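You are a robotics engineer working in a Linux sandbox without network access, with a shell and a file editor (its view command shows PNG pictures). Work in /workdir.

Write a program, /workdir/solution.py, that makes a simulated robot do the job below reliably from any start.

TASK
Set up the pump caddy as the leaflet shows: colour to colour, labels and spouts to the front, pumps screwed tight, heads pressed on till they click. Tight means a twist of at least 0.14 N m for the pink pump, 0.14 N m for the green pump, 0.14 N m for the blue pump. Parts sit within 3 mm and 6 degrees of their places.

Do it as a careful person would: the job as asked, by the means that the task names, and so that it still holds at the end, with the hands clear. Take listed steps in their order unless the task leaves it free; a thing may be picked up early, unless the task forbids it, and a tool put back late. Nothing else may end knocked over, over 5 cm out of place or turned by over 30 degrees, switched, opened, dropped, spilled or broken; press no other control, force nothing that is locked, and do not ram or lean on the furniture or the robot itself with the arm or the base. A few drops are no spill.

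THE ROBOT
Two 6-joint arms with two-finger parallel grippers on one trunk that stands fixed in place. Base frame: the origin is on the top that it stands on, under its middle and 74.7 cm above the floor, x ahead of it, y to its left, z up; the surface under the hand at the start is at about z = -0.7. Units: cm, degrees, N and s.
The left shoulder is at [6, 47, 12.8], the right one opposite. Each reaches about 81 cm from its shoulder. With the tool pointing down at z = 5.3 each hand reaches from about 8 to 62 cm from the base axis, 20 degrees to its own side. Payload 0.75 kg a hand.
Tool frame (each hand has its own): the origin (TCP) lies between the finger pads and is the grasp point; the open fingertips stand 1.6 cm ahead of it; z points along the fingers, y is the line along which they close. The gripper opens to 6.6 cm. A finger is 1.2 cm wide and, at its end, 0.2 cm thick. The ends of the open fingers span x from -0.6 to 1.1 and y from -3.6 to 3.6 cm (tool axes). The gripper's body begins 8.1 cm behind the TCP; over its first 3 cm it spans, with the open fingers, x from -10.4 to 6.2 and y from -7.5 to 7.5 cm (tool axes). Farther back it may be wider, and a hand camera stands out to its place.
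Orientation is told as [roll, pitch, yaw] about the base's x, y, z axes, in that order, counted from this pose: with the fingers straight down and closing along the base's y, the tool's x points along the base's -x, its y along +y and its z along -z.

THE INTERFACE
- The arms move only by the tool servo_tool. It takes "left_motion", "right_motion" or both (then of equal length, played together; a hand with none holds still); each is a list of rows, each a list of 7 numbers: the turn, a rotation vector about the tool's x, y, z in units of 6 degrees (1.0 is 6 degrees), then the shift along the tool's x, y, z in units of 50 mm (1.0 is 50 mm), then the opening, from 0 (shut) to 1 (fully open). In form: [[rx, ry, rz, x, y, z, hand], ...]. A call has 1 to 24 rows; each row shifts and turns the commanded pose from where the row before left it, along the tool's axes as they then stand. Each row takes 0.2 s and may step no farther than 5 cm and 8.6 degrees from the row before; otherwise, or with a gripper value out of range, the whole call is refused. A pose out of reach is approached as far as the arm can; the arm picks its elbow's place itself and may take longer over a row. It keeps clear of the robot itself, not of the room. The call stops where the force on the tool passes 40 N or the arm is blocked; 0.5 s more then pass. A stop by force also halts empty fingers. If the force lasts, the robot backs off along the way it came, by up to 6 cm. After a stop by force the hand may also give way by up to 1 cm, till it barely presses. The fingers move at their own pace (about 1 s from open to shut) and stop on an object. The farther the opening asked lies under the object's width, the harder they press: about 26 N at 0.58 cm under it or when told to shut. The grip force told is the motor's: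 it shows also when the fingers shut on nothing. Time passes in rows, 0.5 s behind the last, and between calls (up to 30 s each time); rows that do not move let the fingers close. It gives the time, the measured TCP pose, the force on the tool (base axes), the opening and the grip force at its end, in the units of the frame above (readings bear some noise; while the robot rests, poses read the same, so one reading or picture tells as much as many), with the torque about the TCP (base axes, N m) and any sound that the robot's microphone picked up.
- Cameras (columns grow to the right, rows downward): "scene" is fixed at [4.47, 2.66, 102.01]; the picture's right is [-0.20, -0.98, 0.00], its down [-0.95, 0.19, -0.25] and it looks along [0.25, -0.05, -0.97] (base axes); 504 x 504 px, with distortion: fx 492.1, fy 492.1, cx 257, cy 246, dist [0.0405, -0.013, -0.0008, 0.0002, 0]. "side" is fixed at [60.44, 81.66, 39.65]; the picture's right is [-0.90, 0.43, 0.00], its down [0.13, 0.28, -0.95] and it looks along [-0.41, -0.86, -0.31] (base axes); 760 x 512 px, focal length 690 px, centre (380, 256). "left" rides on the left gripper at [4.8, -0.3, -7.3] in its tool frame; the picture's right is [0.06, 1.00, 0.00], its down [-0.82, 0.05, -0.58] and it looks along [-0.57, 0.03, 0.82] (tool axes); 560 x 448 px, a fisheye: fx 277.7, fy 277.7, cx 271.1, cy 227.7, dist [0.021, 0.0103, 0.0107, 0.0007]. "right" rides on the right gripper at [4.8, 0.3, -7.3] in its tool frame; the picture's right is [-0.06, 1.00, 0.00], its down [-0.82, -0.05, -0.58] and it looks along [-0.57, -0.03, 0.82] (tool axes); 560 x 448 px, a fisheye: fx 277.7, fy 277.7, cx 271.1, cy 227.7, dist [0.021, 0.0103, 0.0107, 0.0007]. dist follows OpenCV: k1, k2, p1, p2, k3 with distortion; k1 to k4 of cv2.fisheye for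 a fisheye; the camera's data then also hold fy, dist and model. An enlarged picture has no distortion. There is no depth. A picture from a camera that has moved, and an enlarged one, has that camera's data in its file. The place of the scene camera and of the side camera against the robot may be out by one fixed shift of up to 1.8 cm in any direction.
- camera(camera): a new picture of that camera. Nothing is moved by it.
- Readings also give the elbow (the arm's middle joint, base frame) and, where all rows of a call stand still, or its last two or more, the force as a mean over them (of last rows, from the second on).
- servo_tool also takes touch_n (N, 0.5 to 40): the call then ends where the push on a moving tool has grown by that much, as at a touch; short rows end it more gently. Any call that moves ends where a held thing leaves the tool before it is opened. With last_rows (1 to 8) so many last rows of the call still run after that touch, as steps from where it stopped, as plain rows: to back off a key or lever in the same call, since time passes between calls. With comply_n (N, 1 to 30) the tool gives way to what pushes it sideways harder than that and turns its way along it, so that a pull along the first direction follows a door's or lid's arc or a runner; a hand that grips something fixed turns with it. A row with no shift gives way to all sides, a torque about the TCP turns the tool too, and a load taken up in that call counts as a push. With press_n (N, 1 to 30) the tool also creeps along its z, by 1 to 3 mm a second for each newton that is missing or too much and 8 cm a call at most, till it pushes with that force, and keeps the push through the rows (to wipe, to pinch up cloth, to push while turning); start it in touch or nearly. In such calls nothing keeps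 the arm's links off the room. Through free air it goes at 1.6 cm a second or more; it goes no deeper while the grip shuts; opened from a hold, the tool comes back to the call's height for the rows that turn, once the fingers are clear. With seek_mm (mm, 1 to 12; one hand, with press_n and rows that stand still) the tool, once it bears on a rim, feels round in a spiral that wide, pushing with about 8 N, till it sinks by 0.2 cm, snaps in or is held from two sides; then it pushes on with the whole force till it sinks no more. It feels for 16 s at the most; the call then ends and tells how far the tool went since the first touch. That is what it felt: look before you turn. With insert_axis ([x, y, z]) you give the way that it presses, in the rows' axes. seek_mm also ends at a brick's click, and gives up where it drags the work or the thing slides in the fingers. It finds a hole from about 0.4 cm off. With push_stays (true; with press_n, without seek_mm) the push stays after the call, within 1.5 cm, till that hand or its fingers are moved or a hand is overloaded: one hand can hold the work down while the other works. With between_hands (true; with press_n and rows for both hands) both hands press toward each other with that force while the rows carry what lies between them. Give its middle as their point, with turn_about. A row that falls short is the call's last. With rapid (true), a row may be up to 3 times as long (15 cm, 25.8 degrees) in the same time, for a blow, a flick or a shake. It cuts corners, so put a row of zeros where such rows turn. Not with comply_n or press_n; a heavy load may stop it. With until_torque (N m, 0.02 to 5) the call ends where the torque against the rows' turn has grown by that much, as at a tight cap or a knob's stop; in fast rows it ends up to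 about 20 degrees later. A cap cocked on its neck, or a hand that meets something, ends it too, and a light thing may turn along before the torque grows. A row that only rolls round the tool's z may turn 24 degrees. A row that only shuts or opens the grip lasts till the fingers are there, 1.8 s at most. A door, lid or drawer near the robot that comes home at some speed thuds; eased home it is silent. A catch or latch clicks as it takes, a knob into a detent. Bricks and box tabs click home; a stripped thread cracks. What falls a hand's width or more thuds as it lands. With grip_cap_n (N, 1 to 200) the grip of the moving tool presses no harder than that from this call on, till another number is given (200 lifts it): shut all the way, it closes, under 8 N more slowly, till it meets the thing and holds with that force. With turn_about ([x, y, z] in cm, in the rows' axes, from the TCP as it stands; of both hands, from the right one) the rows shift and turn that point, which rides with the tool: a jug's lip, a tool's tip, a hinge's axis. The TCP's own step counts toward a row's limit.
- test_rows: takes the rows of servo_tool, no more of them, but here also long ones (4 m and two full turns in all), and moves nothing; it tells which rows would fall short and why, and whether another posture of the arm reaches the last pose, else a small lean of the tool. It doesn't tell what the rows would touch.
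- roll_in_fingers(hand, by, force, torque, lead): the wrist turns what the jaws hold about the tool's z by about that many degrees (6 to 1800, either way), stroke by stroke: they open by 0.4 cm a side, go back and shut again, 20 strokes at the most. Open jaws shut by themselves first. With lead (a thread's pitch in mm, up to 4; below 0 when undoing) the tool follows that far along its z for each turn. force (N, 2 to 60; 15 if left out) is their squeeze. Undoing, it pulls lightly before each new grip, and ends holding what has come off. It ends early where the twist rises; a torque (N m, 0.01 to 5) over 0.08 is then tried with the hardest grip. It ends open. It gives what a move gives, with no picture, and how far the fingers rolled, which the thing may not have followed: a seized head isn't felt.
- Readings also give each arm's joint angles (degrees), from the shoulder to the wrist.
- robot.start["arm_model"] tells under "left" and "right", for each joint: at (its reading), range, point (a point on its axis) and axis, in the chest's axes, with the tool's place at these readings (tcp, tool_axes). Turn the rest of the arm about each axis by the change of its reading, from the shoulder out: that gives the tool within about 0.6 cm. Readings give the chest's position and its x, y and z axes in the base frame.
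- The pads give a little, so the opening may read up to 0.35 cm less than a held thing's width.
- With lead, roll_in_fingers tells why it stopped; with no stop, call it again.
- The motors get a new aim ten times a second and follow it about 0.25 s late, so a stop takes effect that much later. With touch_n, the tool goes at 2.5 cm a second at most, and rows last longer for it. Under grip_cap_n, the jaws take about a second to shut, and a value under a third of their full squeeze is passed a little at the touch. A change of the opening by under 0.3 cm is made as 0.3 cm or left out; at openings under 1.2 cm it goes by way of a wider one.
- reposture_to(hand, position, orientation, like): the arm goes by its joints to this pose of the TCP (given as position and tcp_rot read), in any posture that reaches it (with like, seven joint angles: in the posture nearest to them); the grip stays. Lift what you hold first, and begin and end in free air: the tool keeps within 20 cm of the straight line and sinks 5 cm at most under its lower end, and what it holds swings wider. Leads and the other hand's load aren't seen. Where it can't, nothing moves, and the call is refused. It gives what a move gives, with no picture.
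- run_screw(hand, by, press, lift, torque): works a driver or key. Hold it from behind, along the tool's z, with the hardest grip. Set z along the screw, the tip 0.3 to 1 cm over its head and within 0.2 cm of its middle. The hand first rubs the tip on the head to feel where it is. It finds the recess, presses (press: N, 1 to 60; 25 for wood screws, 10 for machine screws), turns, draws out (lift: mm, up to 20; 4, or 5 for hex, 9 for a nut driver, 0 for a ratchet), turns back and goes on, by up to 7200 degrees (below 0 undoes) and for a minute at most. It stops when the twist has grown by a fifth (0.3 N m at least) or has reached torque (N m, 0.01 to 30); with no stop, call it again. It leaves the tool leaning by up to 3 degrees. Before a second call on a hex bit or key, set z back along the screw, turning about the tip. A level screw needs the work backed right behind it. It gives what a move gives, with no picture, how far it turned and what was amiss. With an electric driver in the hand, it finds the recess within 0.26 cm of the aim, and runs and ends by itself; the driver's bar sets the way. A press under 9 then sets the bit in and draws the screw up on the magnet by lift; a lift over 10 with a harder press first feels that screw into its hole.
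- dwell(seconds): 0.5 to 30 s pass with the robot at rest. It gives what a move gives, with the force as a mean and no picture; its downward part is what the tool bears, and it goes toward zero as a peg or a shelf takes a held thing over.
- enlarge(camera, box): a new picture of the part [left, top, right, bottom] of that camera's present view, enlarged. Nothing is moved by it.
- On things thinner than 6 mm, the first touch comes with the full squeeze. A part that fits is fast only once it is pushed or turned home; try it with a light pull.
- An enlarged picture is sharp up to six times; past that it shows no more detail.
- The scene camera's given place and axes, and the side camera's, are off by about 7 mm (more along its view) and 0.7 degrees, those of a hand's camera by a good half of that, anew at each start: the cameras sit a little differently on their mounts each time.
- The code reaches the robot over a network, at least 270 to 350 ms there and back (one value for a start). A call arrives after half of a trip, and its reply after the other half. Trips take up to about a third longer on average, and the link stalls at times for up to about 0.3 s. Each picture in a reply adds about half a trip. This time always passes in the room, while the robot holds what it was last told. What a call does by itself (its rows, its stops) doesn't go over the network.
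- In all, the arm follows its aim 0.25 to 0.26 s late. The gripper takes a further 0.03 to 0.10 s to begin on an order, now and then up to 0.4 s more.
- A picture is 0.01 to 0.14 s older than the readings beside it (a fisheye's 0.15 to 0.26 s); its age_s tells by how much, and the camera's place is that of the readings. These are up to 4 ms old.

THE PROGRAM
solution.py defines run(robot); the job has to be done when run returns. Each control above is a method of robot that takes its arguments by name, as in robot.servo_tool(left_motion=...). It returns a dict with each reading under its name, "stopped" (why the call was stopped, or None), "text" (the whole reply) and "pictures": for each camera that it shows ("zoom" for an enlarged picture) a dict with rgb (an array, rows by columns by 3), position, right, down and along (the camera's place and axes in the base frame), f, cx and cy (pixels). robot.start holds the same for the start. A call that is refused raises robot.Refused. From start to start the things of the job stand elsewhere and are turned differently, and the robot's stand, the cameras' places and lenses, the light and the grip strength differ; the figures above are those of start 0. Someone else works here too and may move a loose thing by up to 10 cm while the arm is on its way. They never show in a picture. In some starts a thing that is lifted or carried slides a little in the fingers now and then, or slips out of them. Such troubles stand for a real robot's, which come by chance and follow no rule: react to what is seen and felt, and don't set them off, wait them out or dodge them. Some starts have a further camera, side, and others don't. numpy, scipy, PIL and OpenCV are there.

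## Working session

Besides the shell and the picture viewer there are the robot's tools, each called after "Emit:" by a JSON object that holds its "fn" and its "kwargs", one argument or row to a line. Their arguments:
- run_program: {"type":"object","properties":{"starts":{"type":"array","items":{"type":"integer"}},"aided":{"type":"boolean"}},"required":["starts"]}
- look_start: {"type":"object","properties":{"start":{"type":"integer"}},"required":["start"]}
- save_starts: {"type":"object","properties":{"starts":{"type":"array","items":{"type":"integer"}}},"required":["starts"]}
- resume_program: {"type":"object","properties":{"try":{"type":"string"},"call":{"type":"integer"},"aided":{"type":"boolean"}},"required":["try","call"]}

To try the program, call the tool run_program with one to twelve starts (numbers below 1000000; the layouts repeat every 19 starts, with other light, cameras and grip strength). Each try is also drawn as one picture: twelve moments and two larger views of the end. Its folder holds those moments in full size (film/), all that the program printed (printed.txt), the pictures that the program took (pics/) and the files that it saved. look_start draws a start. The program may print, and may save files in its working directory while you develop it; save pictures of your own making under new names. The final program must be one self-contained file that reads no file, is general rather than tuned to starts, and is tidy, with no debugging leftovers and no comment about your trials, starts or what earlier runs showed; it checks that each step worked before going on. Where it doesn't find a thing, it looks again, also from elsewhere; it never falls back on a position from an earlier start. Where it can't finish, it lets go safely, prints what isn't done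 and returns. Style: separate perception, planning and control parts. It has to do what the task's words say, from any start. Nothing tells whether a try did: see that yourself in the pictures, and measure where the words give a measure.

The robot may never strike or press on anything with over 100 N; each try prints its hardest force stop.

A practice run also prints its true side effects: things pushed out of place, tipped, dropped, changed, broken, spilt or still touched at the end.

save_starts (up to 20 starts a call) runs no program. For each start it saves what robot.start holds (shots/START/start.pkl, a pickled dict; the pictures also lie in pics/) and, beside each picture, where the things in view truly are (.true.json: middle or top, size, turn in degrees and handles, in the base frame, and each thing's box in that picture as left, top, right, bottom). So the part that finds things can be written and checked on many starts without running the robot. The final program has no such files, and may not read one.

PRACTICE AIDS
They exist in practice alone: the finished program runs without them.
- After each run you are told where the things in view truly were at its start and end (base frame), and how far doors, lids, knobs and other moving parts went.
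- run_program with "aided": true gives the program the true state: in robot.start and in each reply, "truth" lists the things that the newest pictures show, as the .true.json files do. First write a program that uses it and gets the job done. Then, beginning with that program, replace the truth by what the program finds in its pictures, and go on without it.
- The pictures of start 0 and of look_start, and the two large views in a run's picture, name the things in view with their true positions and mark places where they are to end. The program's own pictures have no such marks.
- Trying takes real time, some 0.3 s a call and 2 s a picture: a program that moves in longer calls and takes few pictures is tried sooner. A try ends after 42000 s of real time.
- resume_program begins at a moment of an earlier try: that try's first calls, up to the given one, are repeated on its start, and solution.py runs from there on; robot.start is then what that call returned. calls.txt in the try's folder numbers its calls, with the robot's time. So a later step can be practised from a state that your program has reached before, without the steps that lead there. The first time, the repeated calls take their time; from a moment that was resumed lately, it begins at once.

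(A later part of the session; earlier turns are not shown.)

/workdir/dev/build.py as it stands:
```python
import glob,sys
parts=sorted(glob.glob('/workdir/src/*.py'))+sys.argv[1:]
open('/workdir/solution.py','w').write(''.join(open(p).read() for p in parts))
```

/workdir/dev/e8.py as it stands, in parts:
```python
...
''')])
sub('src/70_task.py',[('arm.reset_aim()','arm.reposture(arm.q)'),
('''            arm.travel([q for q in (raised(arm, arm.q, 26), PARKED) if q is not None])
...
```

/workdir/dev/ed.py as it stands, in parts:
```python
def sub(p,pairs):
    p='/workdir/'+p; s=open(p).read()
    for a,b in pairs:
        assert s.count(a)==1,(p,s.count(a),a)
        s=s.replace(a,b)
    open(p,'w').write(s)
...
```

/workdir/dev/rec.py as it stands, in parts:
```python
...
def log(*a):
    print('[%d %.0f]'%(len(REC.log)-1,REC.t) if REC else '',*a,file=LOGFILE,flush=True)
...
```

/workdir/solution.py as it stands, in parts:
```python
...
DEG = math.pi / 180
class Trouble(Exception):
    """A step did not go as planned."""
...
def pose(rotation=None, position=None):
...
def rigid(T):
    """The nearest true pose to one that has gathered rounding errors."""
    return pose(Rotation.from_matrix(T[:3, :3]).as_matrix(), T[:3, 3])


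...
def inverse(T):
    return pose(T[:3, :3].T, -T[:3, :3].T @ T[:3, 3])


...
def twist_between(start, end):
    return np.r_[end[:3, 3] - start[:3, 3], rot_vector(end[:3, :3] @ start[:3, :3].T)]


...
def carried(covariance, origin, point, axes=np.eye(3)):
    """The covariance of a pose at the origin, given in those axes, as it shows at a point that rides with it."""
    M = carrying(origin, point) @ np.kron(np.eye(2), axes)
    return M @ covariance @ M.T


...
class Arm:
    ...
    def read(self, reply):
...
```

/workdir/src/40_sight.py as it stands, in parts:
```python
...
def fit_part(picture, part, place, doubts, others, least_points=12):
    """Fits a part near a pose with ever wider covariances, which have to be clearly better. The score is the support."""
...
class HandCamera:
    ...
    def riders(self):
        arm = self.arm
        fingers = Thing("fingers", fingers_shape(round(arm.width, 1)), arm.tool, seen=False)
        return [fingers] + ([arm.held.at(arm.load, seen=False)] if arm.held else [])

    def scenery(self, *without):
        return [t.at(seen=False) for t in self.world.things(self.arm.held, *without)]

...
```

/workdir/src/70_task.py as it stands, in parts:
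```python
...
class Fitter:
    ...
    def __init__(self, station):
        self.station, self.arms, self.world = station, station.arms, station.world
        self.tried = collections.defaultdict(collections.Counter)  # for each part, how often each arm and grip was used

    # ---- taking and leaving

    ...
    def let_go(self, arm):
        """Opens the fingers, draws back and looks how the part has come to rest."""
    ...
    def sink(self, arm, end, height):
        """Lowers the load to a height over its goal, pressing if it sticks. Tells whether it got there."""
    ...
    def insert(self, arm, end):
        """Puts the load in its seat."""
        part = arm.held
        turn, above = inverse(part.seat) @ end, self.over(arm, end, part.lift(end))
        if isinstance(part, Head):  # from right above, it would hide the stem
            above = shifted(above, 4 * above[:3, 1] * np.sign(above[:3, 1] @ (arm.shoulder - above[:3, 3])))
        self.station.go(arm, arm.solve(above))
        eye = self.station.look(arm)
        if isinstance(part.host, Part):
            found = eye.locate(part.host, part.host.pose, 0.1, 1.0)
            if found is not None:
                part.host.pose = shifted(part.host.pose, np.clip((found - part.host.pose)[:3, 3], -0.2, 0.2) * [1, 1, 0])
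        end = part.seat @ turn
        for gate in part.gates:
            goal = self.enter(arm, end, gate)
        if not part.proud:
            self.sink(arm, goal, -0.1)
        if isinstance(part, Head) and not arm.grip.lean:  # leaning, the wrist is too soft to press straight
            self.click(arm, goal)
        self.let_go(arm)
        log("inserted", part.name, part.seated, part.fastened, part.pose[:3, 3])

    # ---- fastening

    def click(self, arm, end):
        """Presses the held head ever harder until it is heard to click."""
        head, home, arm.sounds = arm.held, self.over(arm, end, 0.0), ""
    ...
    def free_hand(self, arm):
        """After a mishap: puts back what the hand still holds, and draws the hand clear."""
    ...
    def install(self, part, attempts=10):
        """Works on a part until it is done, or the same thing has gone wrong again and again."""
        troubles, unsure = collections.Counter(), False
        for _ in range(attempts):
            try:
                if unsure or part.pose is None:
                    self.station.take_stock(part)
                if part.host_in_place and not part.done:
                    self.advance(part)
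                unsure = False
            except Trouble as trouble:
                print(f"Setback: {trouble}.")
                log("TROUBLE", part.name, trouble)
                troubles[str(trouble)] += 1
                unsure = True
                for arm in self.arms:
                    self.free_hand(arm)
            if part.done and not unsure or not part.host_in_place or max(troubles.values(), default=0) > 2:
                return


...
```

```bash
cd /workdir && cat src/40_sight.py
```

```text
# ======================================================================================
# Perception: the scene camera
# ======================================================================================

def resting_spread(part, place, shift, turn_deg):
    """The covariance of a part's pose as it rests on something."""
    tilt = 0.3 if tilt_of(place) < 25 * DEG else 2.0
    return carried(spread([shift, shift, 0.15], [tilt, tilt, turn_deg]), apply(place, part.middle), place[:3, 3])


def loose_spread(part, place, shift, turn_deg):
    """The covariance of the pose of a part that may lie in any way."""
    return carried(spread(shift, turn_deg), apply(place, part.middle), place[:3, 3])


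def fit_part(picture, part, place, doubts, others, least_points=12):
    """Fits a part near a pose with ever wider covariances, which have to be clearly better. The score is the support."""
    best, best_worth = None, -math.inf
    for handicap, doubt in zip(itertools.count(0, 0.08), doubts):
        if best_worth > 0.93 - handicap:
            break
        fit = Fit(picture, [part.at(place, doubt)] + [t.at(seen=False) for t in others if t.name != part.name], spacing=4.0)
        support = fit.support[part.name] if fit.count[part.name] > least_points else 0.0
        log("measure", part.name, "sup %.2f n %d" % (support, fit.count[part.name]), fmt(twist_between(place, fit.poses[part.name])), "at", fit.poses[part.name][:3, 3])
        found = fit.poses[part.name]
        if not part.turn_told_by(fit.met[part.name]):
            found = found @ pose(rot(Z * yaw_of(inverse(found) @ place)))
        if support - handicap > best_worth:
            best, best_worth = Match(support, found), support - handicap
            kept = fit  # DEV
    keep_picture(picture, kept)
    return best


def side_colours(picture, bottle, things):
    """For each side of a bottle, from the front round to the right: +1 a label, -1 plain, 0 not seen."""
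    eye, verdicts = picture.pose[:3, 3], np.zeros(4)
    patch = np.array([[x, -BOTTLE_WIDTH / 2, LABEL_HEIGHT + z]
                      for x in np.linspace(-1.2, 1.2, 5) for z in np.linspace(-1.4, 1.4, 6)])
    for k in range(4):
        side = bottle.pose @ pose(rot(Z * k * math.pi / 2))
        points = apply(side, patch)
        pixels = picture.project(points)
        shown = picture.shows(pixels) & (unit(eye - points) @ -side[:3, 1] > 0.3)
        if shown.any():
            shown[shown] = ~hidden(eye, points[shown], things)
        if shown.sum() >= 8 and np.sqrt(np.linalg.eigvalsh(np.cov(pixels[shown].T))[0]) > 1.5:
            coloured = picture.sample(picture.mask(bottle.colour), pixels[shown]).mean()
            log(bottle.name, "side", k, "coloured %.2f facing %.2f" % (coloured, unit(eye - points[0]) @ -side[:3, 1]))
            verdicts[k] = 1 if coloured < 0.35 else -1 if coloured > 0.8 else 0
    return verdicts


class SceneCamera:
    """Finds the caddy and the parts from above."""

    def __init__(self, robot):
        self.robot = robot
        self.world, self.picture = None, None
        self.first_picture, self.first_bare = None, None  # the first survey, and where no part lay in it
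        self.placing = np.eye(4)  # from the camera's told pose to its true pose in the world
        self.board_saturation = None

    def shoot(self):
        self.picture = Picture(self.robot.camera(camera="scene")["pictures"]["scene"])
        self.picture.pose = self.placing @ self.picture.told
        return self.picture

    def enlarge(self, points, border):
        """An enlarged picture of these points, with the same white as the whole one."""
        whole = self.picture
        pixels = whole.project(points)
        half = np.ptp(pixels, axis=0).max() / 2 + border * whole.f[0] / whole.pose[2, 3]
        half = np.clip(half, whole.size.min() / 12, whole.size.min() / 2 - 1)
        middle = np.clip((pixels.min(0) + pixels.max(0)) / 2, half, whole.size - 1 - half)
        box = [int(round(value)) for value in (*(middle - half), *(middle + half))]
        data = self.robot.enlarge(camera="scene", box=box)["pictures"]["zoom"]
        same = whole.rgb[box[1]:box[3], box[0]:box[2]].mean((0, 1))
        picture = Picture(data, data["rgb"].mean((0, 1)) / same)
        picture.pose = self.placing @ picture.told
        return picture

    def find_caddy(self):
        """Sets up the world about the caddy. Gives None if no caddy shows."""
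        self.placing = np.eye(4)
        whole = self.shoot()
        for closer in (False, True):
            self.placing, whole.pose = np.eye(4), whole.told
            view = self.enlarge(box_corners((15, 45), (-25, 25), (0,)), 3) if closer else whole
            for place, order in caddy_guesses(view, np.zeros(3))[:3]:
                caddy = Thing("caddy", caddy_shape(order), np.eye(4))
                self.placing = inverse(place)
                whole.pose = self.placing @ whole.told
                near = self.enlarge(caddy.shape.vertices, 3)
                doubt = (carried(spread([0.3, 0.3, 2.0], [0.7, 0.7, 2.0]), np.zeros(3), near.pose[:3, 3]))
                fit = Fit(near, [caddy], doubt)
                log("caddy", fit.support["caddy"])
                if fit.support["caddy"] > 0.55:
                    self.placing = near.pose @ inverse(near.told)
                    whole.pose = self.placing @ whole.told
                    round_it = whole.project(oblong(0, 0, 0, *CADDY_SIZE[:2] + 5, 3))
                    self.board_saturation = float(np.median(whole.sample(whole.hsv[..., 1], round_it)))
                    self.world = World(order, self.placing)
                    return self.world
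        return None

    def search(self, picture, part):
        return Search(picture, part, self.world, self.board_saturation)

    def still_there(self, part):
        if part.pose is None:
            return False
        score, place = self.search(self.picture, part).match(part.pose, 4)
        return score > 0.62 and np.linalg.norm(place[:3, 3] - part.pose[:3, 3]) < 0.7

    def find(self, part):
        """Searches the last picture for a lost part, likelier close to where it was, and checks it enlarged."""
        def merit(match):
            return match.score - 0.003 * np.linalg.norm((apply(match.place, part.middle) - part.last_seen)[:2])

        best, looked_at = None, []
        for guess in sorted(self.search(self.picture, part).candidates(), key=merit, reverse=True)[:5]:
            middle = apply(guess.place, part.middle)
            if any(np.linalg.norm(middle - point) < 4 for point in looked_at):
                continue
            looked_at.append(middle)
            picture = self.enlarge(apply(guess.place, part.shape.vertices), 3)
            for score, place in self.search(picture, part).candidates()[:3] + [guess]:
                doubts = [resting_spread(part, place, shift, 4) for shift in (0.2, 0.5)]
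                support, found = fit_part(picture, part, place, doubts, self.world.things())
                worth = merit(Match(0.4 * score + 0.6 * support, place))
                log(part.name, "cand %.2f sup %.2f" % (score, support), found[:3, 3], found[2, :3])
                if (score > 0.55 or support > 0.8) and (not best or worth > best[0]):
                    best = worth, found, picture
            if best and best[0] > 0.68:
                break
        if best and best[0] > 0.4:
            part.note(best[1])
            if isinstance(part, Bottle):
                part.note_sides(side_colours(best[2], part, self.world.things(part)))

    def follow_caddy(self):
        """Notes where the caddy stands, should it have been pushed."""
        world, caddy = self.world, self.world.caddy
        for place in [caddy.pose] + [place for place, _ in caddy_guesses(self.picture, world.base[:3, 3])[:3]]:
            contents = [part.at(place @ inverse(caddy.pose) @ part.pose) for part in world.parts if part.over_seat(part.pose)]
            doubts = [spread([shift, shift, 0.01], [0.01, 0.01, 4 * shift]) for shift in (0.2, 1.0)]
            support, found = fit_part(self.enlarge(apply(place, caddy.shape.vertices), 3), caddy, place, doubts, contents)
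            if abs(apply(found, caddy.shape.vertices) - apply(caddy.pose, caddy.shape.vertices)).max() < 0.4 and support > 0.4:
                return
            if support > 0.6:
                world.move_caddy(found)
                return

    def survey(self):
        """Brings the poses of the loose things up to date."""
        world, picture = self.world, self.shoot()
        if self.first_picture:
            picture.arrived = picture.unlike(self.first_picture) * self.first_bare
            self.follow_caddy()
        parts = (*world.bottles, *world.heads, *world.pumps, world.trough)
        moved = [part for part in parts if not (part.caught or part.over_seat(part.pose) or self.still_there(part))]
        for part in moved:
            part.lose()
        for part in moved:
            self.find(part)
        if world.rack is None:
            world.add_rack()
        if not self.first_picture:
            covered = sum(paint(picture, t.pose, t.shape.solids, 0, picture.size, 1.0) for t in world.things(world.caddy))
            self.first_picture, self.first_bare = picture, cv2.dilate(covered, np.ones((9, 9))) == 0


# ======================================================================================
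# Perception: the hand cameras
# ======================================================================================

class HandCamera:
    """Measures, from close by, where its hand truly is and how the parts lie."""

    HELD_FAST, SLIPPED = spread([0.15, 0.1, 0.15], [0.6, 0.8, 1.0]), spread([0.6, 0.15, 0.6], [2, 10, 6])
    LEAST_SUPPORT = 0.55

    def __init__(self, robot, arm, world):
        self.robot, self.arm, self.world = robot, arm, world
        self.white, self.picture = None, None
        self.doubt = None  # the covariance of the last picture's pose

    def shoot(self):
        arm = self.arm
        data = self.robot.camera(camera=arm.side)["pictures"][arm.side]
        self.picture = Picture(data, self.white)
        arm.q = arm.kinematics.refine(arm.q, self.picture.told @ inverse(arm.told_mount))
        self.picture.pose = arm.tool @ arm.calibration.mount
        self.doubt = arm.calibration.camera_spread(arm.q)
        return self.picture

    def look(self):
        """Takes a picture and brings the poses of the hand and of its load up to date."""
        self.shoot()
        if self.arm.held:
            self.measure_load()
        self.fix_hand()

    def riders(self):
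        arm = self.arm
        fingers = Thing("fingers", fingers_shape(round(arm.width, 1)), arm.tool, seen=False)
        return [fingers] + ([arm.held.at(arm.load, seen=False)] if arm.held else [])

    def scenery(self, *without):
        return [t.at(seen=False) for t in self.world.things(self.arm.held, *without)]

    def fix_hand(self, seed=np.eye(4)):
        """Corrects the hand's pose by the caddy in the last picture. Tells whether enough of the caddy showed."""
        arm, picture, caddy = self.arm, self.picture, self.world.caddy
        before, picture.pose = picture.pose, seed @ picture.pose
        riders = [t.at(seed @ t.pose) for t in self.riders()]
        fit = Fit(picture, [caddy.at()] + self.scenery(caddy), self.doubt, riders)
        log("fix", arm.side, "sup %.2f n %d" % (fit.support["caddy"], fit.count["caddy"]), fmt(twist_between(before, picture.pose)))
        keep_picture(picture, fit)
        if fit.support["caddy"] < 0.65 or fit.count["caddy"] < 40:
            picture.pose = before
            return False
        arm.calibration.add_sighting(arm.q, picture.pose, np.linalg.inv(fit.weight - 0.99 * fit.prior_weight))
        arm.correction = rigid(picture.pose @ inverse(arm.calibration.camera(arm.q)[0]))
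        self.doubt = fit.spreads["camera"]
        return True

    def first_fix(self):
        """Like fix_hand, for a hand that may be centimetres from where it is thought to be."""
        guesses = caddy_guesses(self.picture, self.world.base[:3, 3])
        seeds = [inverse(place) for place, _ in guesses if np.linalg.norm(place[:3, 3]) < 12]
        return any(self.fix_hand(seed) for seed in seeds[:2] + [np.eye(4)])

    def fix_mount(self):
        """Finds the camera's place on the hand from the open fingers in the last picture."""
        arm, picture = self.arm, self.picture
        picture.pose = arm.calibration.mount
        fit = Fit(picture, [Thing("fingers", fingers_shape(round(arm.width, 2)), np.eye(4))], spread(0.3, 0.35))
        log("mount", "sup %.2f" % fit.support["fingers"], fmt(twist_between(arm.told_mount, picture.pose)))
        if fit.support["fingers"] > 0.55:
            arm.calibration.add_mount_sighting(picture.pose, fit.spreads["camera"] + spread(0.03, 0.05))
        picture.pose = arm.tool @ arm.calibration.mount

    def measure(self, part, place, doubts):
        """Fits a part that is not in the hand; the doubt about the camera's pose adds to those about its own."""
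        seen_from = carried(self.doubt, self.picture.pose[:3, 3], place[:3, 3])
        return fit_part(self.picture, part, place, [doubt + seen_from for doubt in doubts], self.scenery() + self.riders())

    def measure_at_rest(self, part, place, shift=0.3, turn_deg=3.0):
        doubts = [resting_spread(part, place, k * shift, k * turn_deg) for k in (1, 3)]
        return self.measure(part, place, doubts + [loose_spread(part, place, 1.5 * shift, 2 * turn_deg)])

    def locate(self, part, place, shift=0.3, turn_deg=3.0):
        """The pose of a part that rests near `place`, level or else askew; None if it does not show there."""
        support, found = self.measure_at_rest(part, place, shift, turn_deg)
        return found if support > self.LEAST_SUPPORT else None

    def sight(self, part, place):
        """Notes and gives the pose of a part that has to be near `place`."""
        found = self.locate(part, place)
        if found is None:
            part.lose()
            raise Trouble(f"the {part.name} is not where it was")
        part.note(found)
        return part.pose

    def search(self, part):
        """Searches the whole of the last picture for a part, however it lies. Gives its pose or None."""
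        search = Search(self.picture, part, self.world, float(np.median(self.picture.hsv[..., 1])), self.riders())
        believed = [] if part.pose is None else [part.pose]
        guesses = [match.place for match in search.candidates()[:3] if match.score > 0.4]
        suspects = [apply(place, part.middle) for place in believed + guesses[:1]]

        def level_fits():
            for place in believed + guesses + ([part.seat] if part.colour and part.host_in_place else []):
                yield self.measure_at_rest(part, place)

        def askew_fits():
            for place, axis in itertools.product(believed, (X, -X, Y, -Y)):
                tilted = place @ pose(rot(axis * 14 * DEG), part.middle) @ pose(position=-part.middle)
                yield self.measure(part, tilted, [loose_spread(part, tilted, 0.8, 7)])
            for middle in suspects if suspects and np.ptp(suspects, axis=0).max() > 3 else suspects[-1:]:
                for _, place in search.askew(middle)[:10]:
                    yield self.measure(part, place, [loose_spread(part, place, 0.4, 6)])

        best = Match(self.LEAST_SUPPORT, None)
        for fits, lead in ((level_fits(), 0.04), (askew_fits(), 0.1)):
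            for match in fits:
                if match.score > best.score + lead and self.world.bears(part, match.place):
                    best = match
                if best.score > 0.85:
                    return best.place
        return best.place

    def measure_load(self):
        arm = self.arm
        tool, load = arm.tool, arm.load
        doubts = [carried(doubt, tool[:3, 3], load[:3, 3], tool[:3, :3]) for doubt in (self.HELD_FAST, self.SLIPPED)]
        support, found = fit_part(self.picture, arm.held, load, doubts, self.scenery() + self.riders(), 36)
        if support > 0.62:
            arm.hold = rigid(inverse(tool) @ found)

    def read_label(self, bottle):
        bottle.note_sides(side_colours(self.picture, bottle, self.scenery(bottle) + self.riders()))
```

```bash
cd /workdir && for f in runs/02[23]_*/log.txt runs/017_*/log.txt; do awk -v F=$f '/LEG .* head/{lean=$8; name=$4} /LEG .*(pump|bottle|trough)/{lean=0} lean!=0 && /sunk to|inserted|press [0-9]/{printf "%s ", substr($0,index($0,"]")+2,44); if($3=="inserted"){print F; lean=0}}' $f; done | sed 's/runs.//; s/.log.txt//; s/  */ /g' | cut -c1-220
```

```text
press 4 left [-0.02 0.03 -0.43 0.40 0.07 press 10 left [-0.02 0.04 -0.05 0.66 -0.03 sunk to [ 0.02 -0.06 0.49] of 0.44 inserted pink head True False [-7.17 2.66 1 022_start190
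press 4 left [ 0.02 0.21 -0.36 0.60 0.03 press 10 left [-0.02 0.15 0.03 1.09 0.09 sunk to [ 0.03 -0.20 0.42] of 0.44 inserted pink head True False [-7.14 2.56 1 022_start193
press 4 left [ 0.01 -0.04 -0.17 0.67 -0.11 sunk to [-0.01 0.01 0.61] of 0.44 inserted pink head True False [-7.27 2.82 1 022_start194
press 4 left [-0.07 0.06 -0.42 0.28 -0.39 press 10 left [-0.04 0.20 -0.15 1.18 -0.40 sunk to [ 0.03 -0.26 0.59] of 0.44 inserted green head True False [-0.05 2.70 022_start194
press 4 left [ 0.08 0.10 -0.20 0.37 0.08 sunk to [-0.08 -0.12 0.64] of 0.44 inserted pink head True False [-7.18 2.73 1 022_start195
press 4 left [ 0.08 0.06 -0.24 0.22 -0.35 sunk to [-0.09 -0.07 0.68] of 0.44 inserted green head True False [-0.03 2.60 022_start195
sunk to [ 0.03 -0.00 0.61] of 0.44 inserted pink head True False [-7.19 2.67 1 022_start196
press 4 left [ 0.07 0.06 -0.26 0.36 0.14 sunk to [-0.06 -0.08 0.70] of 0.44 inserted green head True False [-0.04 2.69 022_start196
press 4 left [-0.01 0.02 -0.39 0.29 -0.29 press 10 left [-0.01 0.06 -0.11 0.50 -0.22 sunk to [ 0.00 -0.08 0.55] of 0.44 inserted blue head True False [ 7.19 2.67 022_start196
press 4 left [-0.08 0.13 -0.42 0.66 -0.10 press 10 left [-0.04 0.20 -0.18 1.39 -0.07 sunk to [ 0.03 -0.26 0.62] of 0.44 inserted pink head True False [-7.29 2.61 1 022_start199
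press 4 left [-0.06 0.09 -0.21 0.75 0.18 sunk to [ 0.06 -0.12 0.65] of 0.44 inserted pink head True False [-7.11 2.50 1 022_start204
press 4 left [ 0.06 0.19 -0.26 0.92 0.12 sunk to [-0.05 -0.23 0.88] of 0.62 inserted pink head False False [-7.29 0.98 023_start192
sunk to [ 0.09 0.05 0.82] of 0.62 press 4 left [-0.09 0.10 -0.30 0.40 -0.02 press 10 left [-0.17 0.10 0.11 0.68 0.31 sunk to [ 0.18 -0.13 0.51] of 0.62 inserted pink head True False [-7.20 2.63 1 023_start193
press 4 left [-0.14 0.02 -0.13 0.41 0.50 sunk to [ 0.17 -0.04 0.75] of 0.62 inserted pink head True False [-7.31 2.65 1 023_start197
press 4 left [ 0.01 0.02 -0.25 0.03 0.14 sunk to [-0.00 -0.02 0.87] of 0.62 inserted pink head False False [-7.22 2.65 023_start200
press 4 left [-0.09 0.09 -0.07 0.18 0.35 sunk to [ 0.10 -0.10 0.69] of 0.62 inserted pink head False False [-6.70 1.17 023_start201
press 4 left [-0.03 0.21 0.10 0.69 -0.41 sunk to [ 0.00 -0.25 0.52] of 0.62 sunk to [-0.12 -0.03 0.76] of 0.62 inserted pink head True False [-7.20 2.67 1 023_start202
press 4 left [-0.10 -0.01 -0.12 -0.73 0.33 sunk to [ 0.12 0.04 0.73] of 0.62 inserted blue head True False [ 7.18 2.58 023_start206
press 4 left [ 0.04 0.18 -0.12 0.56 0.27 sunk to [-0.02 -0.20 0.74] of 0.62 inserted pink head True False [-7.23 2.70 1 023_start207
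press 4 left [ 0.06 0.15 -0.23 0.42 -0.36 sunk to [-0.08 -0.17 0.85] of 0.62 inserted green head True False [-0.10 2.75 023_start207
press 4 left [-0.11 0.08 -0.19 0.44 0.11 sunk to [ 0.11 -0.10 0.82] of 0.62 inserted pink head True False [-7.22 2.74 1 023_start209
sunk to [-0.00 0.05 0.62] of 0.44 inserted pink head True False [-7.19 2.70 1 017_start41
press 4 left [ 0.04 0.07 -0.20 0.71 0.20 sunk to [-0.04 -0.10 0.63] of 0.44 inserted pink head True False [-7.20 2.66 1 017_start42
press 4 left [ 0.08 0.11 -0.39 0.54 -0.19 press 10 left [ 0.08 0.18 -0.14 1.02 -0.20 sunk to [-0.09 -0.22 0.58] of 0.44 inserted green head True False [-0.10 2.68 017_start42
sunk to [ 0.01 0.02 0.58] of 0.44 inserted pink head True False [-7.14 2.59 1 017_start43
press 4 left [ 0.08 0.08 -0.14 0.34 0.04 sunk to [-0.08 -0.09 0.58] of 0.44 inserted green head True False [ 0.06 2.6 017_start43
press 4 left [-0.00 0.11 -0.40 0.48 0.06 press 10 left [-0.07 0.11 -0.01 0.84 -0.02 sunk to [ 0.07 -0.14 0.45] of 0.44 inserted pink head True False [-7.10 2.65 1 017_start45
press 4 left [ 0.18 0.04 -0.41 0.52 0.10 press 10 left [ 0.08 -0.02 -0.04 1.50 0.19 sunk to [-0.07 -0.05 0.48] of 0.44 inserted pink head True False [-7.28 2.51 1 017_start47
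press 4 left [-0.08 0.08 -0.31 0.16 0.21 press 10 left [-0.05 0.06 -0.17 0.40 0.10 sunk to [ 0.05 -0.08 0.61] of 0.44 inserted pink head True False [-7.21 2.63 1 017_start50
press 4 left [-0.11 0.01 -0.24 0.20 0.19 sunk to [ 0.11 -0.02 0.68] of 0.44 inserted pink head True False [-7.07 2.64 1 017_start52
sunk to [-0.01 -0.04 0.60] of 0.44 inserted blue head True False [ 7.17 2.60 017_start54
```

```bash
cd /workdir && cat src/00_head.py src/50_planning.py
```

```text
"""Sets up the pump caddy: drip trough, bottles, pumps and pump heads, in the leaflet's order.

Parts of the program:
  geometry    poses and the arms' kinematics
  models      the shapes of the parts and of the fingers
  perception  pictures, fitting of models to edges, finding the parts, calibration of the arms
  planning    choice of grips, arms and free places
  control     moving an arm precisely in spite of its friction
  task        the steps of the job, each with its check

Lengths are in cm; joint angles are in degrees, other angles in radians unless a name says otherwise.
"""
import collections
import contextlib
import copy
import functools
import itertools
import math
import re

import cv2
import numpy as np
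from scipy.linalg import block_diag
from scipy.spatial import ConvexHull
from scipy.spatial.distance import cdist
from scipy.spatial.transform import Rotation

COLOURS = ("pink", "green", "blue")
SIDES = ("left", "right")
DEG = math.pi / 180


class Trouble(Exception):
    """A step did not go as planned."""


# ======================================================================================
# Planning
# ======================================================================================

FINGER_SKIN = np.vstack([Solid(FINGER_WEDGE).skin(0.5), Solid(FINGER_KNUCKLE).skin(1.2)])
BODY_SKIN = np.vstack([solid.skin(1.8) for solid in HAND_BODY.solids])
FOREARM_RADIUS = 4.0
SAFE_LEVEL = COLLAR_SEAT + HEAD_SEAT + HEAD_HEIGHT + 2.5
PARKED = np.array([-24.0, -25.0, 105.0, 0.0, 100.0, -24.0])  # each arm beside its own shoulder, out of the view


def is_parked(arm):
    return abs(arm.q - PARKED).max() < 8


def finger_points(opening):
    one = FINGER_SKIN + [0, opening / 2, 0]
    return np.vstack([one, one * [1, -1, 1]])


def strain(q):
    """How awkward a posture is for precise work; infinite where the arm should not go."""
    if q is None or not (abs(q[0]) < 120 and -95 < q[1] < 66 and 25 < q[2] < 165 and abs(q[3]) < 150
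                         and 14 < q[4] < 123 and abs(q[5]) < 168):
        return math.inf
    return (max(0, 55 - q[2]) / 25) ** 2 + (max(0, 40 - q[4]) / 25) ** 2 + (q[3] / 110) ** 2 + 0.4 * (q[5] / 165) ** 4


def arm_clearance(arm, space, q, opening, load=None):
    """How near the hand, its load (points in the tool's frame) and the forearm come to things."""
    tool = arm.tool_at(q)
    points = [finger_points(opening), BODY_SKIN] + ([load] if load is not None else [])
    joints = apply(arm.calibration.base, arm.kinematics.chain(q)[1][[2, 4]])
    return min(space.clearance(apply(tool, np.vstack(points))),
               space.clearance(np.linspace(*joints, 9), 4.0 + FOREARM_RADIUS) - FOREARM_RADIUS)


def stride(arm, start, end):
    """About how far the hand's outer parts move between two postures."""
    poses = [arm.kinematics.forward(q) for q in np.linspace(start, end, 5)]
    twists = np.array([twist_between(a, b) for a, b in zip(poses, poses[1:])])
    return np.linalg.norm(twists[:, :3], axis=1).sum(), np.linalg.norm(twists[:, 3:], axis=1).sum()


def raised(arm, q, level):
    """The posture with the tool no lower than the level, drawn towards the shoulder if need be."""
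    tool = arm.tool_at(q)
    if tool[2, 3] > level - 0.5:
        return q
    inward = unit((arm.shoulder - tool[:3, 3]) * [1, 1, 0])
    for pull in range(0, 21, 2):
        higher = arm.solve(shifted(tool, Z * (level - tool[2, 3]) + inward * pull))
        if strain(higher) < math.inf:
            return higher
    return None


def ways_up(arm, q, level):
    """Ways from a posture up to a level: straight up, or else first a step aside."""
    yield [q, raised(arm, q, level)]
    tool = arm.tool_at(q)
    inward = unit((arm.shoulder - tool[:3, 3]) * [1, 1, 0])
    for distance, turn in itertools.product((7, 13), (0, 45, -45, 80, -80, 110, -110)):
        aside = arm.solve(shifted(tool, rot(Z * turn * DEG) @ inward * distance))
        if strain(aside) < math.inf:
            yield [q, aside, raised(arm, aside, level)]


def ways_across(arm, start, end):
    """Ways between two postures: direct, or else in a bow away from the robot's middle."""
    yield [start, end]
    tool, ahead = arm.tool_at((start + end) / 2), arm.calibration.base[:3, 0]
    for distance in (6, 14, 24):
        middle = arm.solve(shifted(tool, ahead * distance))
        if strain(middle) < math.inf:
            yield [start, middle, end]


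def plan_route(arm, world, goal, margin=2.0):
    """Postures between which the joints can move evenly to the goal without touching anything; None if there are none."""
    space = Space(world.obstacles(arm.held))
    load = apply(arm.hold, arm.held.shape.skin) if arm.held else None

    @functools.lru_cache(maxsize=None)
    def clearance(q):
        return arm_clearance(arm, space, np.array(q), arm.width, load)

    ends = [(arm.tool_at(q)[:3, 3], clearance(tuple(q))) for q in (arm.q, goal)]

    def free(route, margin, tight_spots):
        if any(q is None for q in route):
            return False
        for start, end in zip(route, route[1:]):
            shift, turn = stride(arm, start, end)
            for q in np.linspace(start, end, 2 + int((shift + 12 * turn) / 1.5)):
                here = arm.tool_at(q)[:3, 3]
                needed = min([margin] + [gap - 0.15 for point, gap in tight_spots if np.linalg.norm(here - point) < 12])
                if clearance(tuple(q)) < needed:
                    return False
        return True

    # A load is carried low, so that it cannot fall far. Else the hand goes over the tallest part, wherever that is.
    far = np.linalg.norm((ends[0][0] - ends[1][0])[:2]) > 9
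    levels = np.arange(min(point[2] for point, _ in ends), 42, 1.5 if arm.held else 3.0)
    if far and (not arm.held or any(part.pose is None for part in world.parts)):
        points = finger_points(arm.width) if load is None else load
        high = SAFE_LEVEL - min((points @ arm.tool_at(q)[2, :3]).min() for q in (arm.q, goal))
        levels = np.r_[np.arange(high, 42, 3.0), levels[levels < high][::-1]]
    for needed, count in ((margin, 1), (margin, None), (0.55 * margin, None)):
        for level in levels:
            up, down = (next((way for way in itertools.islice(ways_up(arm, q, level), count) if free(way, needed, ends)), None)
                        for q in (arm.q, goal))
            for across in itertools.islice(ways_across(arm, up[-1], down[-1]), None if far else 1) if up and down else ():
                if free(across, needed, [] if far and arm.held else ends):
                    route = up + across + down[::-1]
                    return [q for last, q in zip(route, route[1:]) if q is not last]
    return None


Leg = collections.namedtuple("Leg", "arm grip start end cost final")  # an arm takes a part at `start` to `end`


def opening_for(part, grip):
    return min(grip.width + part.spare, FULL_OPENING) if grip.width else 0.0


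def backed(tool, distance):
    return tool @ pose(position=-Z * distance)


def stand_off(arm, tool, distance):
    """The tool drawn back along its fingers; near the end of the arm's reach also leant towards the shoulder."""
    axis = unit(np.cross(Z, arm.shoulder - tool[:3, 3]))
    for lean in (0, 2, 4, 6, 8):
        leant = nudged(backed(tool, distance), np.r_[0, 0, 0, axis * lean * DEG])
        q = arm.solve(leant)
        if q is not None and q[2] > 36:
            break
    return leant


class GripPlanner:
    """Chooses the arm and the grip for moving a part, by way of free spots if no one grip will do."""

    RELAY_COST, RETRY_COST, SPOTS = 2.5, 0.4, 10

    def __init__(self, arms, world, part):
        self.world, self.part = world, part
        self.space = Space(world.obstacles(part))
        self.holds = list(itertools.product(arms, filter(self.fits, part.grips)))
        self.known_costs = {}

    def fits(self, grip):
        """Whether the open hand slides over the part to this grip without meeting it."""
        own = Space([self.part.at(np.eye(4))])
        points = np.vstack([finger_points(opening_for(self.part, grip)), BODY_SKIN])
        return all(own.clearance(apply(backed(grip.tool, back), points)) > 0.2 for back in (0, 1.5, 3))

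    def cost_at(self, arm, grip, place):
        """What it costs to take or leave the part at this pose; infinite if that cannot be done."""
        tool = place @ grip.tool
        if tool[2, 2] > -0.2:
            return math.inf
        key = (arm.side, *np.round(tool[:3].ravel() + 1e-6, 2))
        if key not in self.known_costs:
            self.known_costs[key] = self.tool_cost(arm, tool, opening_for(self.part, grip), self.part.lift(place))
        return self.known_costs[key]

    def tool_cost(self, arm, tool, opening, lift):
        postures = []
        for T in (tool, backed(tool, self.part.approach), shifted(tool, Z * lift)):
            postures.append(arm.solve(T))
            if strain(postures[-1]) == math.inf or abs(postures[-1] - postures[0]).max() > 45:
                return math.inf
        tips = self.space.clearance(apply(tool, finger_points(opening)), 1.0)
        body = min(self.space.clearance(apply(tool, BODY_SKIN), 2.0),
                   arm_clearance(arm, self.space, postures[1], opening) + 0.4)
        if tips < 0.1 or body < 0.35:
            return math.inf
        return 0.5 * (strain(postures[0]) + max(map(strain, postures))) + max(0, 0.5 - tips) + max(0, 2 - body)

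    def options(self, place):
        """For each hold its least cost at this pose, and how the part is thought turned for that."""
        ways = [place @ pose(rot(Z * turn)) for turn in self.part.turns]
        costs = np.array([[self.cost_at(arm, grip, way) for way in ways] for arm, grip in self.holds])
        return costs.min(1), [ways[k] for k in costs.argmin(1)]

    def spots(self, up):
        """Resting poses on the roomiest parts of the work top, each with what it costs."""
        part, space = self.part, Space(self.world.obstacles(self.part, self.world.top))
        found = []
        for x, y in itertools.product(np.arange(-26, 20, 5), (-16.0, -5.0, 1.0, 7.0, 12.0, 16.0)):
            places = []
            for yaw in np.arange(0, part.FULL_TURN, 30 * DEG) if self.world.surface(x, y) <= 0 else ():
                place = part.resting(up, yaw, x, y, ground_level(x, y))
                points = apply(place, part.shape.skin)
                room = min(space.clearance(points), np.linalg.norm(points[:, :2] - self.world.base[:2, 3], axis=1).min() - 9)
                if room > 2.0 and abs(points[:, 1] - BOARD_FRONT).min() > 1.0:
                    way = sum(np.linalg.norm((place - end)[:2, 3]) for end in (part.pose, part.seat))
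                    places.append((0.3 * (4 - room) + 0.015 * way, place))
            if places:
                found.append(places)
        return sum(sorted(found, key=lambda places: min(cost for cost, _ in places))[:self.SPOTS], [])

    def has_route(self, leg):
        arm, part = copy.copy(leg.arm), self.part
        arm.q, goal = (arm.solve(shifted(place @ leg.grip.tool, Z * part.lift(place))) for place in (leg.start, leg.end))
        arm.held, arm.hold, arm.width = part, inverse(leg.grip.tool), leg.grip.width
        return plan_route(arm, self.world, goal) is not None

    def plan(self, tried):
        """The next leg of the part's way to its seat. A hold costs the more, the more often it has been tried."""
        part = self.part
        grip_costs = np.array([grip.cost for _, grip in self.holds])
        takes, starts = self.options(part.pose)
        takes = takes + [self.RETRY_COST * tried.get(hold, 0) for hold in self.holds]
        leaves, ends = self.options(part.seat)
        leaves = leaves + grip_costs
        goals = [(leaves if part.ready_to_seat else leaves + math.inf, ends)]
        for up in part.rests():
            if (takes + goals[0][0]).min() < takes.min() + leaves.min() + self.RELAY_COST:
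                break
            known = np.min([leaves] + [costs for costs, _ in goals], axis=0)
            spots = [(extra, *self.options(place)) for extra, place in self.spots(up)]
            for _ in range(2):
                onward = [self.RELAY_COST + extra + (costs + known).min() for extra, costs, _ in spots]
                arrivals = [costs + 0.3 * grip_costs + more for (_, costs, _), more in zip(spots, onward)]
                known = np.min([known] + arrivals, axis=0)
            goals += [(costs, ways) for costs, (_, _, ways) in zip(arrivals, spots)]
            if min((takes + costs).min() for costs, _ in goals) < 12:
                break
        legs = [Leg(*self.holds[k], starts[k], ways[k], takes[k] + costs[k], ways is ends)
                for costs, ways in goals for k in np.flatnonzero(takes + costs < math.inf)]
        blocked = collections.Counter()
        for leg in sorted(legs, key=lambda leg: leg.cost):
            trip = (leg.arm, *np.round(apply(leg.end, part.middle)[:2]))
            if blocked[trip] < 3 and self.has_route(leg):
                return leg
            blocked[trip] += 1
        raise Trouble(f"no arm can bring the {part.name} to its place")


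def plan_on_seat(arms, world, part, grips, rolled=None):
    """The arm and the grip for working on a part in its seat; if `rolled` is given, with the wrist turned so far."""
    space, options = Space(world.obstacles(part, part.host)), []
    for arm, grip in itertools.product(arms, grips):
        tool = part.pose @ grip.tool
        postures = [arm.solve(tool), arm.solve(stand_off(arm, tool, part.approach))]
        cost = sum(map(strain, postures)) / 2 + grip.cost + 0.3 * is_parked(arm)
        if cost < math.inf:
            room = min(arm_clearance(arm, space, q, opening_for(part, grip)) for q in postures)
            cost += 0 if rolled is None else abs(postures[0] @ arm.kinematics.roll - rolled) / 30
            options += [(cost + max(0, 1 - room), arm, grip)] if room > 0.1 else []
    if not options:
        raise Trouble(f"no arm gets at the {part.name} in its place")
    return min(options, key=lambda option: option[0])[1:]


def far_seats_first(parts):
    """An order in which the hand need not reach over the parts that it has already put in."""
    source = np.mean([part.last_seen for part in parts], axis=0)
    return sorted(parts, key=lambda part: -np.linalg.norm(part.seat[:3, 3] - source))


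def aimed_view(arm, target, azimuth, slope, distance):
    """The tool's pose from which the hand camera looks at a point from that bearing and slope (0: from above)."""
    outward = np.array([math.cos(azimuth), math.sin(azimuth), 0])
    eye = target + distance * (outward * math.sin(slope) + Z * math.cos(slope))
    lean = slope - 25 * DEG
    along = -Z * math.cos(lean) - outward * math.sin(lean)
    closing = np.cross(outward, Z)
    R = np.c_[np.cross(closing, along), closing, along]
    return pose(R, eye - R @ arm.calibration.mount[:3, 3])


View = collections.namedtuple("View", "cost arm posture eye")


def plan_views(arms, world, target, slopes, distance, margin=2.5):
    """The views that the hand cameras can get of a point, from these slopes in degrees."""
    space, views = Space(world.obstacles()), []
    for arm, azimuth, slope in itertools.product(arms, np.arange(0, 360, 20) * DEG, slopes):
        tool = aimed_view(arm, target, azimuth, slope * DEG, distance)
        q = arm.solve(tool)
        if strain(q) < math.inf and arm_clearance(arm, space, q, FULL_OPENING) > margin:
            views.append(View(strain(q) + 0.6 * is_parked(arm), arm, q, apply(tool, arm.calibration.mount[:3, 3])))
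    return views


def best_view(views, gain, taken):
    """The view that gains most, away from those already taken; None if there is none worth taking."""
    gains = [(gain(view.eye), view) for view in views if all(np.linalg.norm(view.eye - other.eye) > 7 for other in taken)]
    worth = [(gained - 0.3 * view.cost, view) for gained, view in gains if gained > 0.5]
    return max(worth, key=lambda option: option[0])[1] if worth else None
```

```bash
cd /workdir && cat dev/ed.py; grep -c . runs/023_*/log.txt; grep -h -A25 "inserted pink head False" runs/023_start200/log.txt | grep -v " fix " | cut -c1-160; grep -B6 "inserted pink head False" runs/023_start200/log.txt | cut -c1-160
```

```text
def sub(p,pairs):
    p='/workdir/'+p; s=open(p).read()
    for a,b in pairs:
        assert s.count(a)==1,(p,s.count(a),a)
        s=s.replace(a,b)
    open(p,'w').write(s)
def between(p,a,b,new):
    p='/workdir/'+p; s=open(p).read(); i=s.index(a); j=s.index(b,i+1) if b else len(s)
    open(p,'w').write(s[:i]+new+s[j:])
runs/023_start192/log.txt:830
runs/023_start193/log.txt:675
runs/023_start197/log.txt:762
runs/023_start200/log.txt:699
runs/023_start201/log.txt:845
runs/023_start202/log.txt:668
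runs/023_start203/log.txt:689
runs/023_start205/log.txt:662
runs/023_start206/log.txt:652
runs/023_start207/log.txt:744
runs/023_start209/log.txt:685
runs/023_start210/log.txt:682
[522 954] inserted pink head False False [-7.22  2.65 13.22]
[522 954] LEG pink head right lean 0 at [ 0.00  0.00  1.75] cost 0.24 True [-7.19  2.65 12.37]
[525 958] measure pink head sup 0.81 n 22 [-0.04 -0.06 -0.02 -0.00 -0.00  1.33] at [-7.27  2.59 13.20]
[525 958] measure pink head sup 0.70 n 19 [ 0.01  0.04 -0.01 -0.00 -0.00  6.59] at [-7.21  2.68 13.21]
[527 961] measure pink head sup 0.70 n 21 [ 0.04  0.06  0.04  0.00  0.01 -1.21] at [-7.22  2.65 13.24]
[527 961] measure pink head sup 0.69 n 22 [ 0.06  0.07  0.04  0.00  0.01  4.99] at [-7.21  2.66 13.24]
[527 961] measure pink head sup 0.66 n 21 [ 0.04  0.04  0.06 -1.02  0.52  4.82] at [-7.23  2.63 13.26]
[528 964] push left [ 0.03 -0.00 -0.05 -0.00 -0.17  0.02] F [3.1, 6.1, 0.4] w 3.74
[529 965] push left [ 0.01 -0.02  0.03  0.01 -0.10  0.04] F [8.8, 12.9, 3.2] w 3.74
[529 965] settled 0 [ 0.01 -0.02  0.03  0.01 -0.10  0.04]
[530 966] gripped pink head 2.35 33.1
[531 966] measure pink head sup 0.00 n 31 [ 0.03 -0.01  0.06  0.07 -0.02 -0.31] at [-7.19  2.67 13.29]
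[531 966] measure pink head sup 0.00 n 27 [ 0.03  0.08  0.03  3.15 -0.07  2.49] at [-7.20  2.76 13.27]
[533 969] measure pink head sup 0.00 n 27 [ 0.03 -0.09  0.15  0.12 -0.02 -0.35] at [-7.25  2.61 14.94]
[533 969] measure pink head sup 0.00 n 25 [ 0.03 -0.02  0.14  2.64  0.03  1.42] at [-7.25  2.68 14.94]
[533 969] measure pink bottle sup 0.47 n 23 [ 0.23  0.06 -0.03 -0.02  0.04 -1.29] at [-7.04  2.75  2.31]
[533 969] measure pink bottle sup 0.47 n 22 [ 0.24  0.08 -0.02 -0.01  0.01 -1.51] at [-7.03  2.77  2.32]
[533 969] measure pink bottle sup 0.95 n 42 [ 0.03 -0.14 -1.32 -0.64  0.19 -1.17] at [-7.24  2.55  1.02]
[533 969] along? pink bottle [ 0.03 -0.14 -1.32]
[536 973] measure pink head sup 0.85 n 84 [ 0.03 -0.01  0.04 -0.03  0.05 -0.27] at [-3.16  2.49 15.56]
[536 973] measure pink head sup 0.82 n 82 [ 0.03 -0.02  0.05 -0.08  0.17 -0.32] at [-3.17  2.49 15.56]
[520 951] measure pink head sup 0.00 n 6 [-0.29  0.03 -0.04 -0.01 -0.04  0.65] at [-7.46  2.14 14.62]
[520 951] measure pink head sup 0.31 n 19 [-0.55 -0.89 -0.07 -0.00 -0.02 -2.76] at [-7.72  1.23 14.59]
[520 951] measure pink head sup 0.92 n 34 [-0.07  0.35 -1.38 -4.66  0.60 -1.70] at [-7.24  2.47 13.28]
[520 951] along? pink head [-0.07  0.35 -1.38]
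[522 954] fix right sup 0.79 n 120 [-0.01  0.01  0.00 -0.01 -0.01  0.00]
[522 954] measure pink head sup 0.96 n 26 [-0.06  0.02 -0.04 -0.01 -0.01  0.21] at [-7.22  2.65 13.22]
[522 954] inserted pink head False False [-7.22  2.65 13.22]
```

```bash
cd /workdir/dev && cat > e9.py <<'EOF'
from ed import *
sub('src/70_task.py',[
('''        if not part.proud:
            self.sink(arm, goal, -0.1)
        if isinstance(part, Head) and not arm.grip.lean:  # leaning, the wrist is too soft to press straight
            self.click(arm, goal)
        self.let_go(arm)
        log("inserted", part.name, part.seated, part.fastened, part.pose[:3, 3])
''','''        if isinstance(part, Head) and not arm.grip.lean:  # leaning, the wrist is too soft to press straight
            self.click(arm, goal)
        else:
            self.sink(arm, goal, part.proud - 0.1)
        self.let_go(arm)
        log("inserted", part.name, part.seated, part.fastened, part.pose[:3, 3])
        if not part.seated:
            raise Trouble(f"the {part.name} does not sit right")
'''),
('''        self.tried = collections.defaultdict(collections.Counter)  # for each part, how often each arm and grip was used
''','''        self.tried = collections.defaultdict(collections.Counter)  # for each part, how often each arm and grip was used
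        self.setbacks = collections.Counter()  # how often each thing has gone wrong with each part
'''),
('''        troubles, unsure = collections.Counter(), False
        for _ in range(attempts):
''','''        unsure = False
        for _ in range(attempts):
'''),
('''                unsure = False
            except Trouble as trouble:
                print(f"Setback: {trouble}.")
                log("TROUBLE", part.name, trouble)
                troubles[str(trouble)] += 1
                unsure = True
                for arm in self.arms:
                    self.free_hand(arm)
            if part.done and not unsure or not part.host_in_place or max(troubles.values(), default=0) > 2:
                return
''','''                if part.done or not part.host_in_place:
                    return
                unsure = False
            except Trouble as trouble:
                print(f"Setback: {trouble}.")
                log("TROUBLE", part.name, trouble)
                for arm in self.arms:
                    self.free_hand(arm)
                self.setbacks[part, str(trouble)] += 1
                if self.setbacks[part, str(trouble)] > 2:
                    return
                unsure = True
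'''),
])
sub('src/40_sight.py',[
('''        arm = self.arm
        tool, load = arm.tool, arm.load
        doubts = [carried(doubt, tool[:3, 3], load[:3, 3], tool[:3, :3]) for doubt in (self.HELD_FAST, self.SLIPPED)]
        support, found = fit_part(self.picture, arm.held, load, doubts, self.scenery() + self.riders(), 36)
        if support > 0.62:
            arm.hold = rigid(inverse(tool) @ found)
''','''        """Finds how the load lies in the fingers; a wide departure from the last hold is fitted anew."""
        arm = self.arm
        for _ in range(3):
            tool, load = arm.tool, arm.load
            doubts = [carried(doubt, tool[:3, 3], load[:3, 3], tool[:3, :3]) for doubt in (self.HELD_FAST, self.SLIPPED)]
            support, found = fit_part(self.picture, arm.held, load, doubts, self.scenery() + self.riders(), 36)
            if support > 0.62:
                arm.hold = rigid(inverse(tool) @ found)
            if np.linalg.norm(twist_between(load, arm.load)[3:]) < 6 * DEG:
                return
'''),
])
EOF
python3 e9.py && cd .. && python3 dev/build.py dev/rec.py && python3 -c "import ast;ast.parse(open('solution.py').read())"; grep -n "def install" -A28 src/70_task.py
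```

```text
449:    def install(self, part, attempts=10):
450-        """Works on a part until it is done, or the same thing has gone wrong again and again."""
451-        unsure = False
452-        for _ in range(attempts):
453-            try:
454-                if unsure or part.pose is None:
455-                    self.station.take_stock(part)
456-                if part.host_in_place and not part.done:
457-                    self.advance(part)
458-                if part.done or not part.host_in_place:
459-                    return
460-                unsure = False
461-            except Trouble as trouble:
462-                print(f"Setback: {trouble}.")
463-                log("TROUBLE", part.name, trouble)
464-                for arm in self.arms:
465-                    self.free_hand(arm)
466-                self.setbacks[part, str(trouble)] += 1
467-                if self.setbacks[part, str(trouble)] > 2:
468-                    return
469-                unsure = True
470-
471-
472-def assemble(station):
473-    """Takes the leaflet's steps in their order, and goes on only when a step has worked."""
474-    fitter, steps = Fitter(station), station.world.steps
475-    rounds = [0] * len(steps)
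476-    while True:
477-        step = next((k for k, parts in enumerate(steps) if not all(part.done for part in parts)), None)
```

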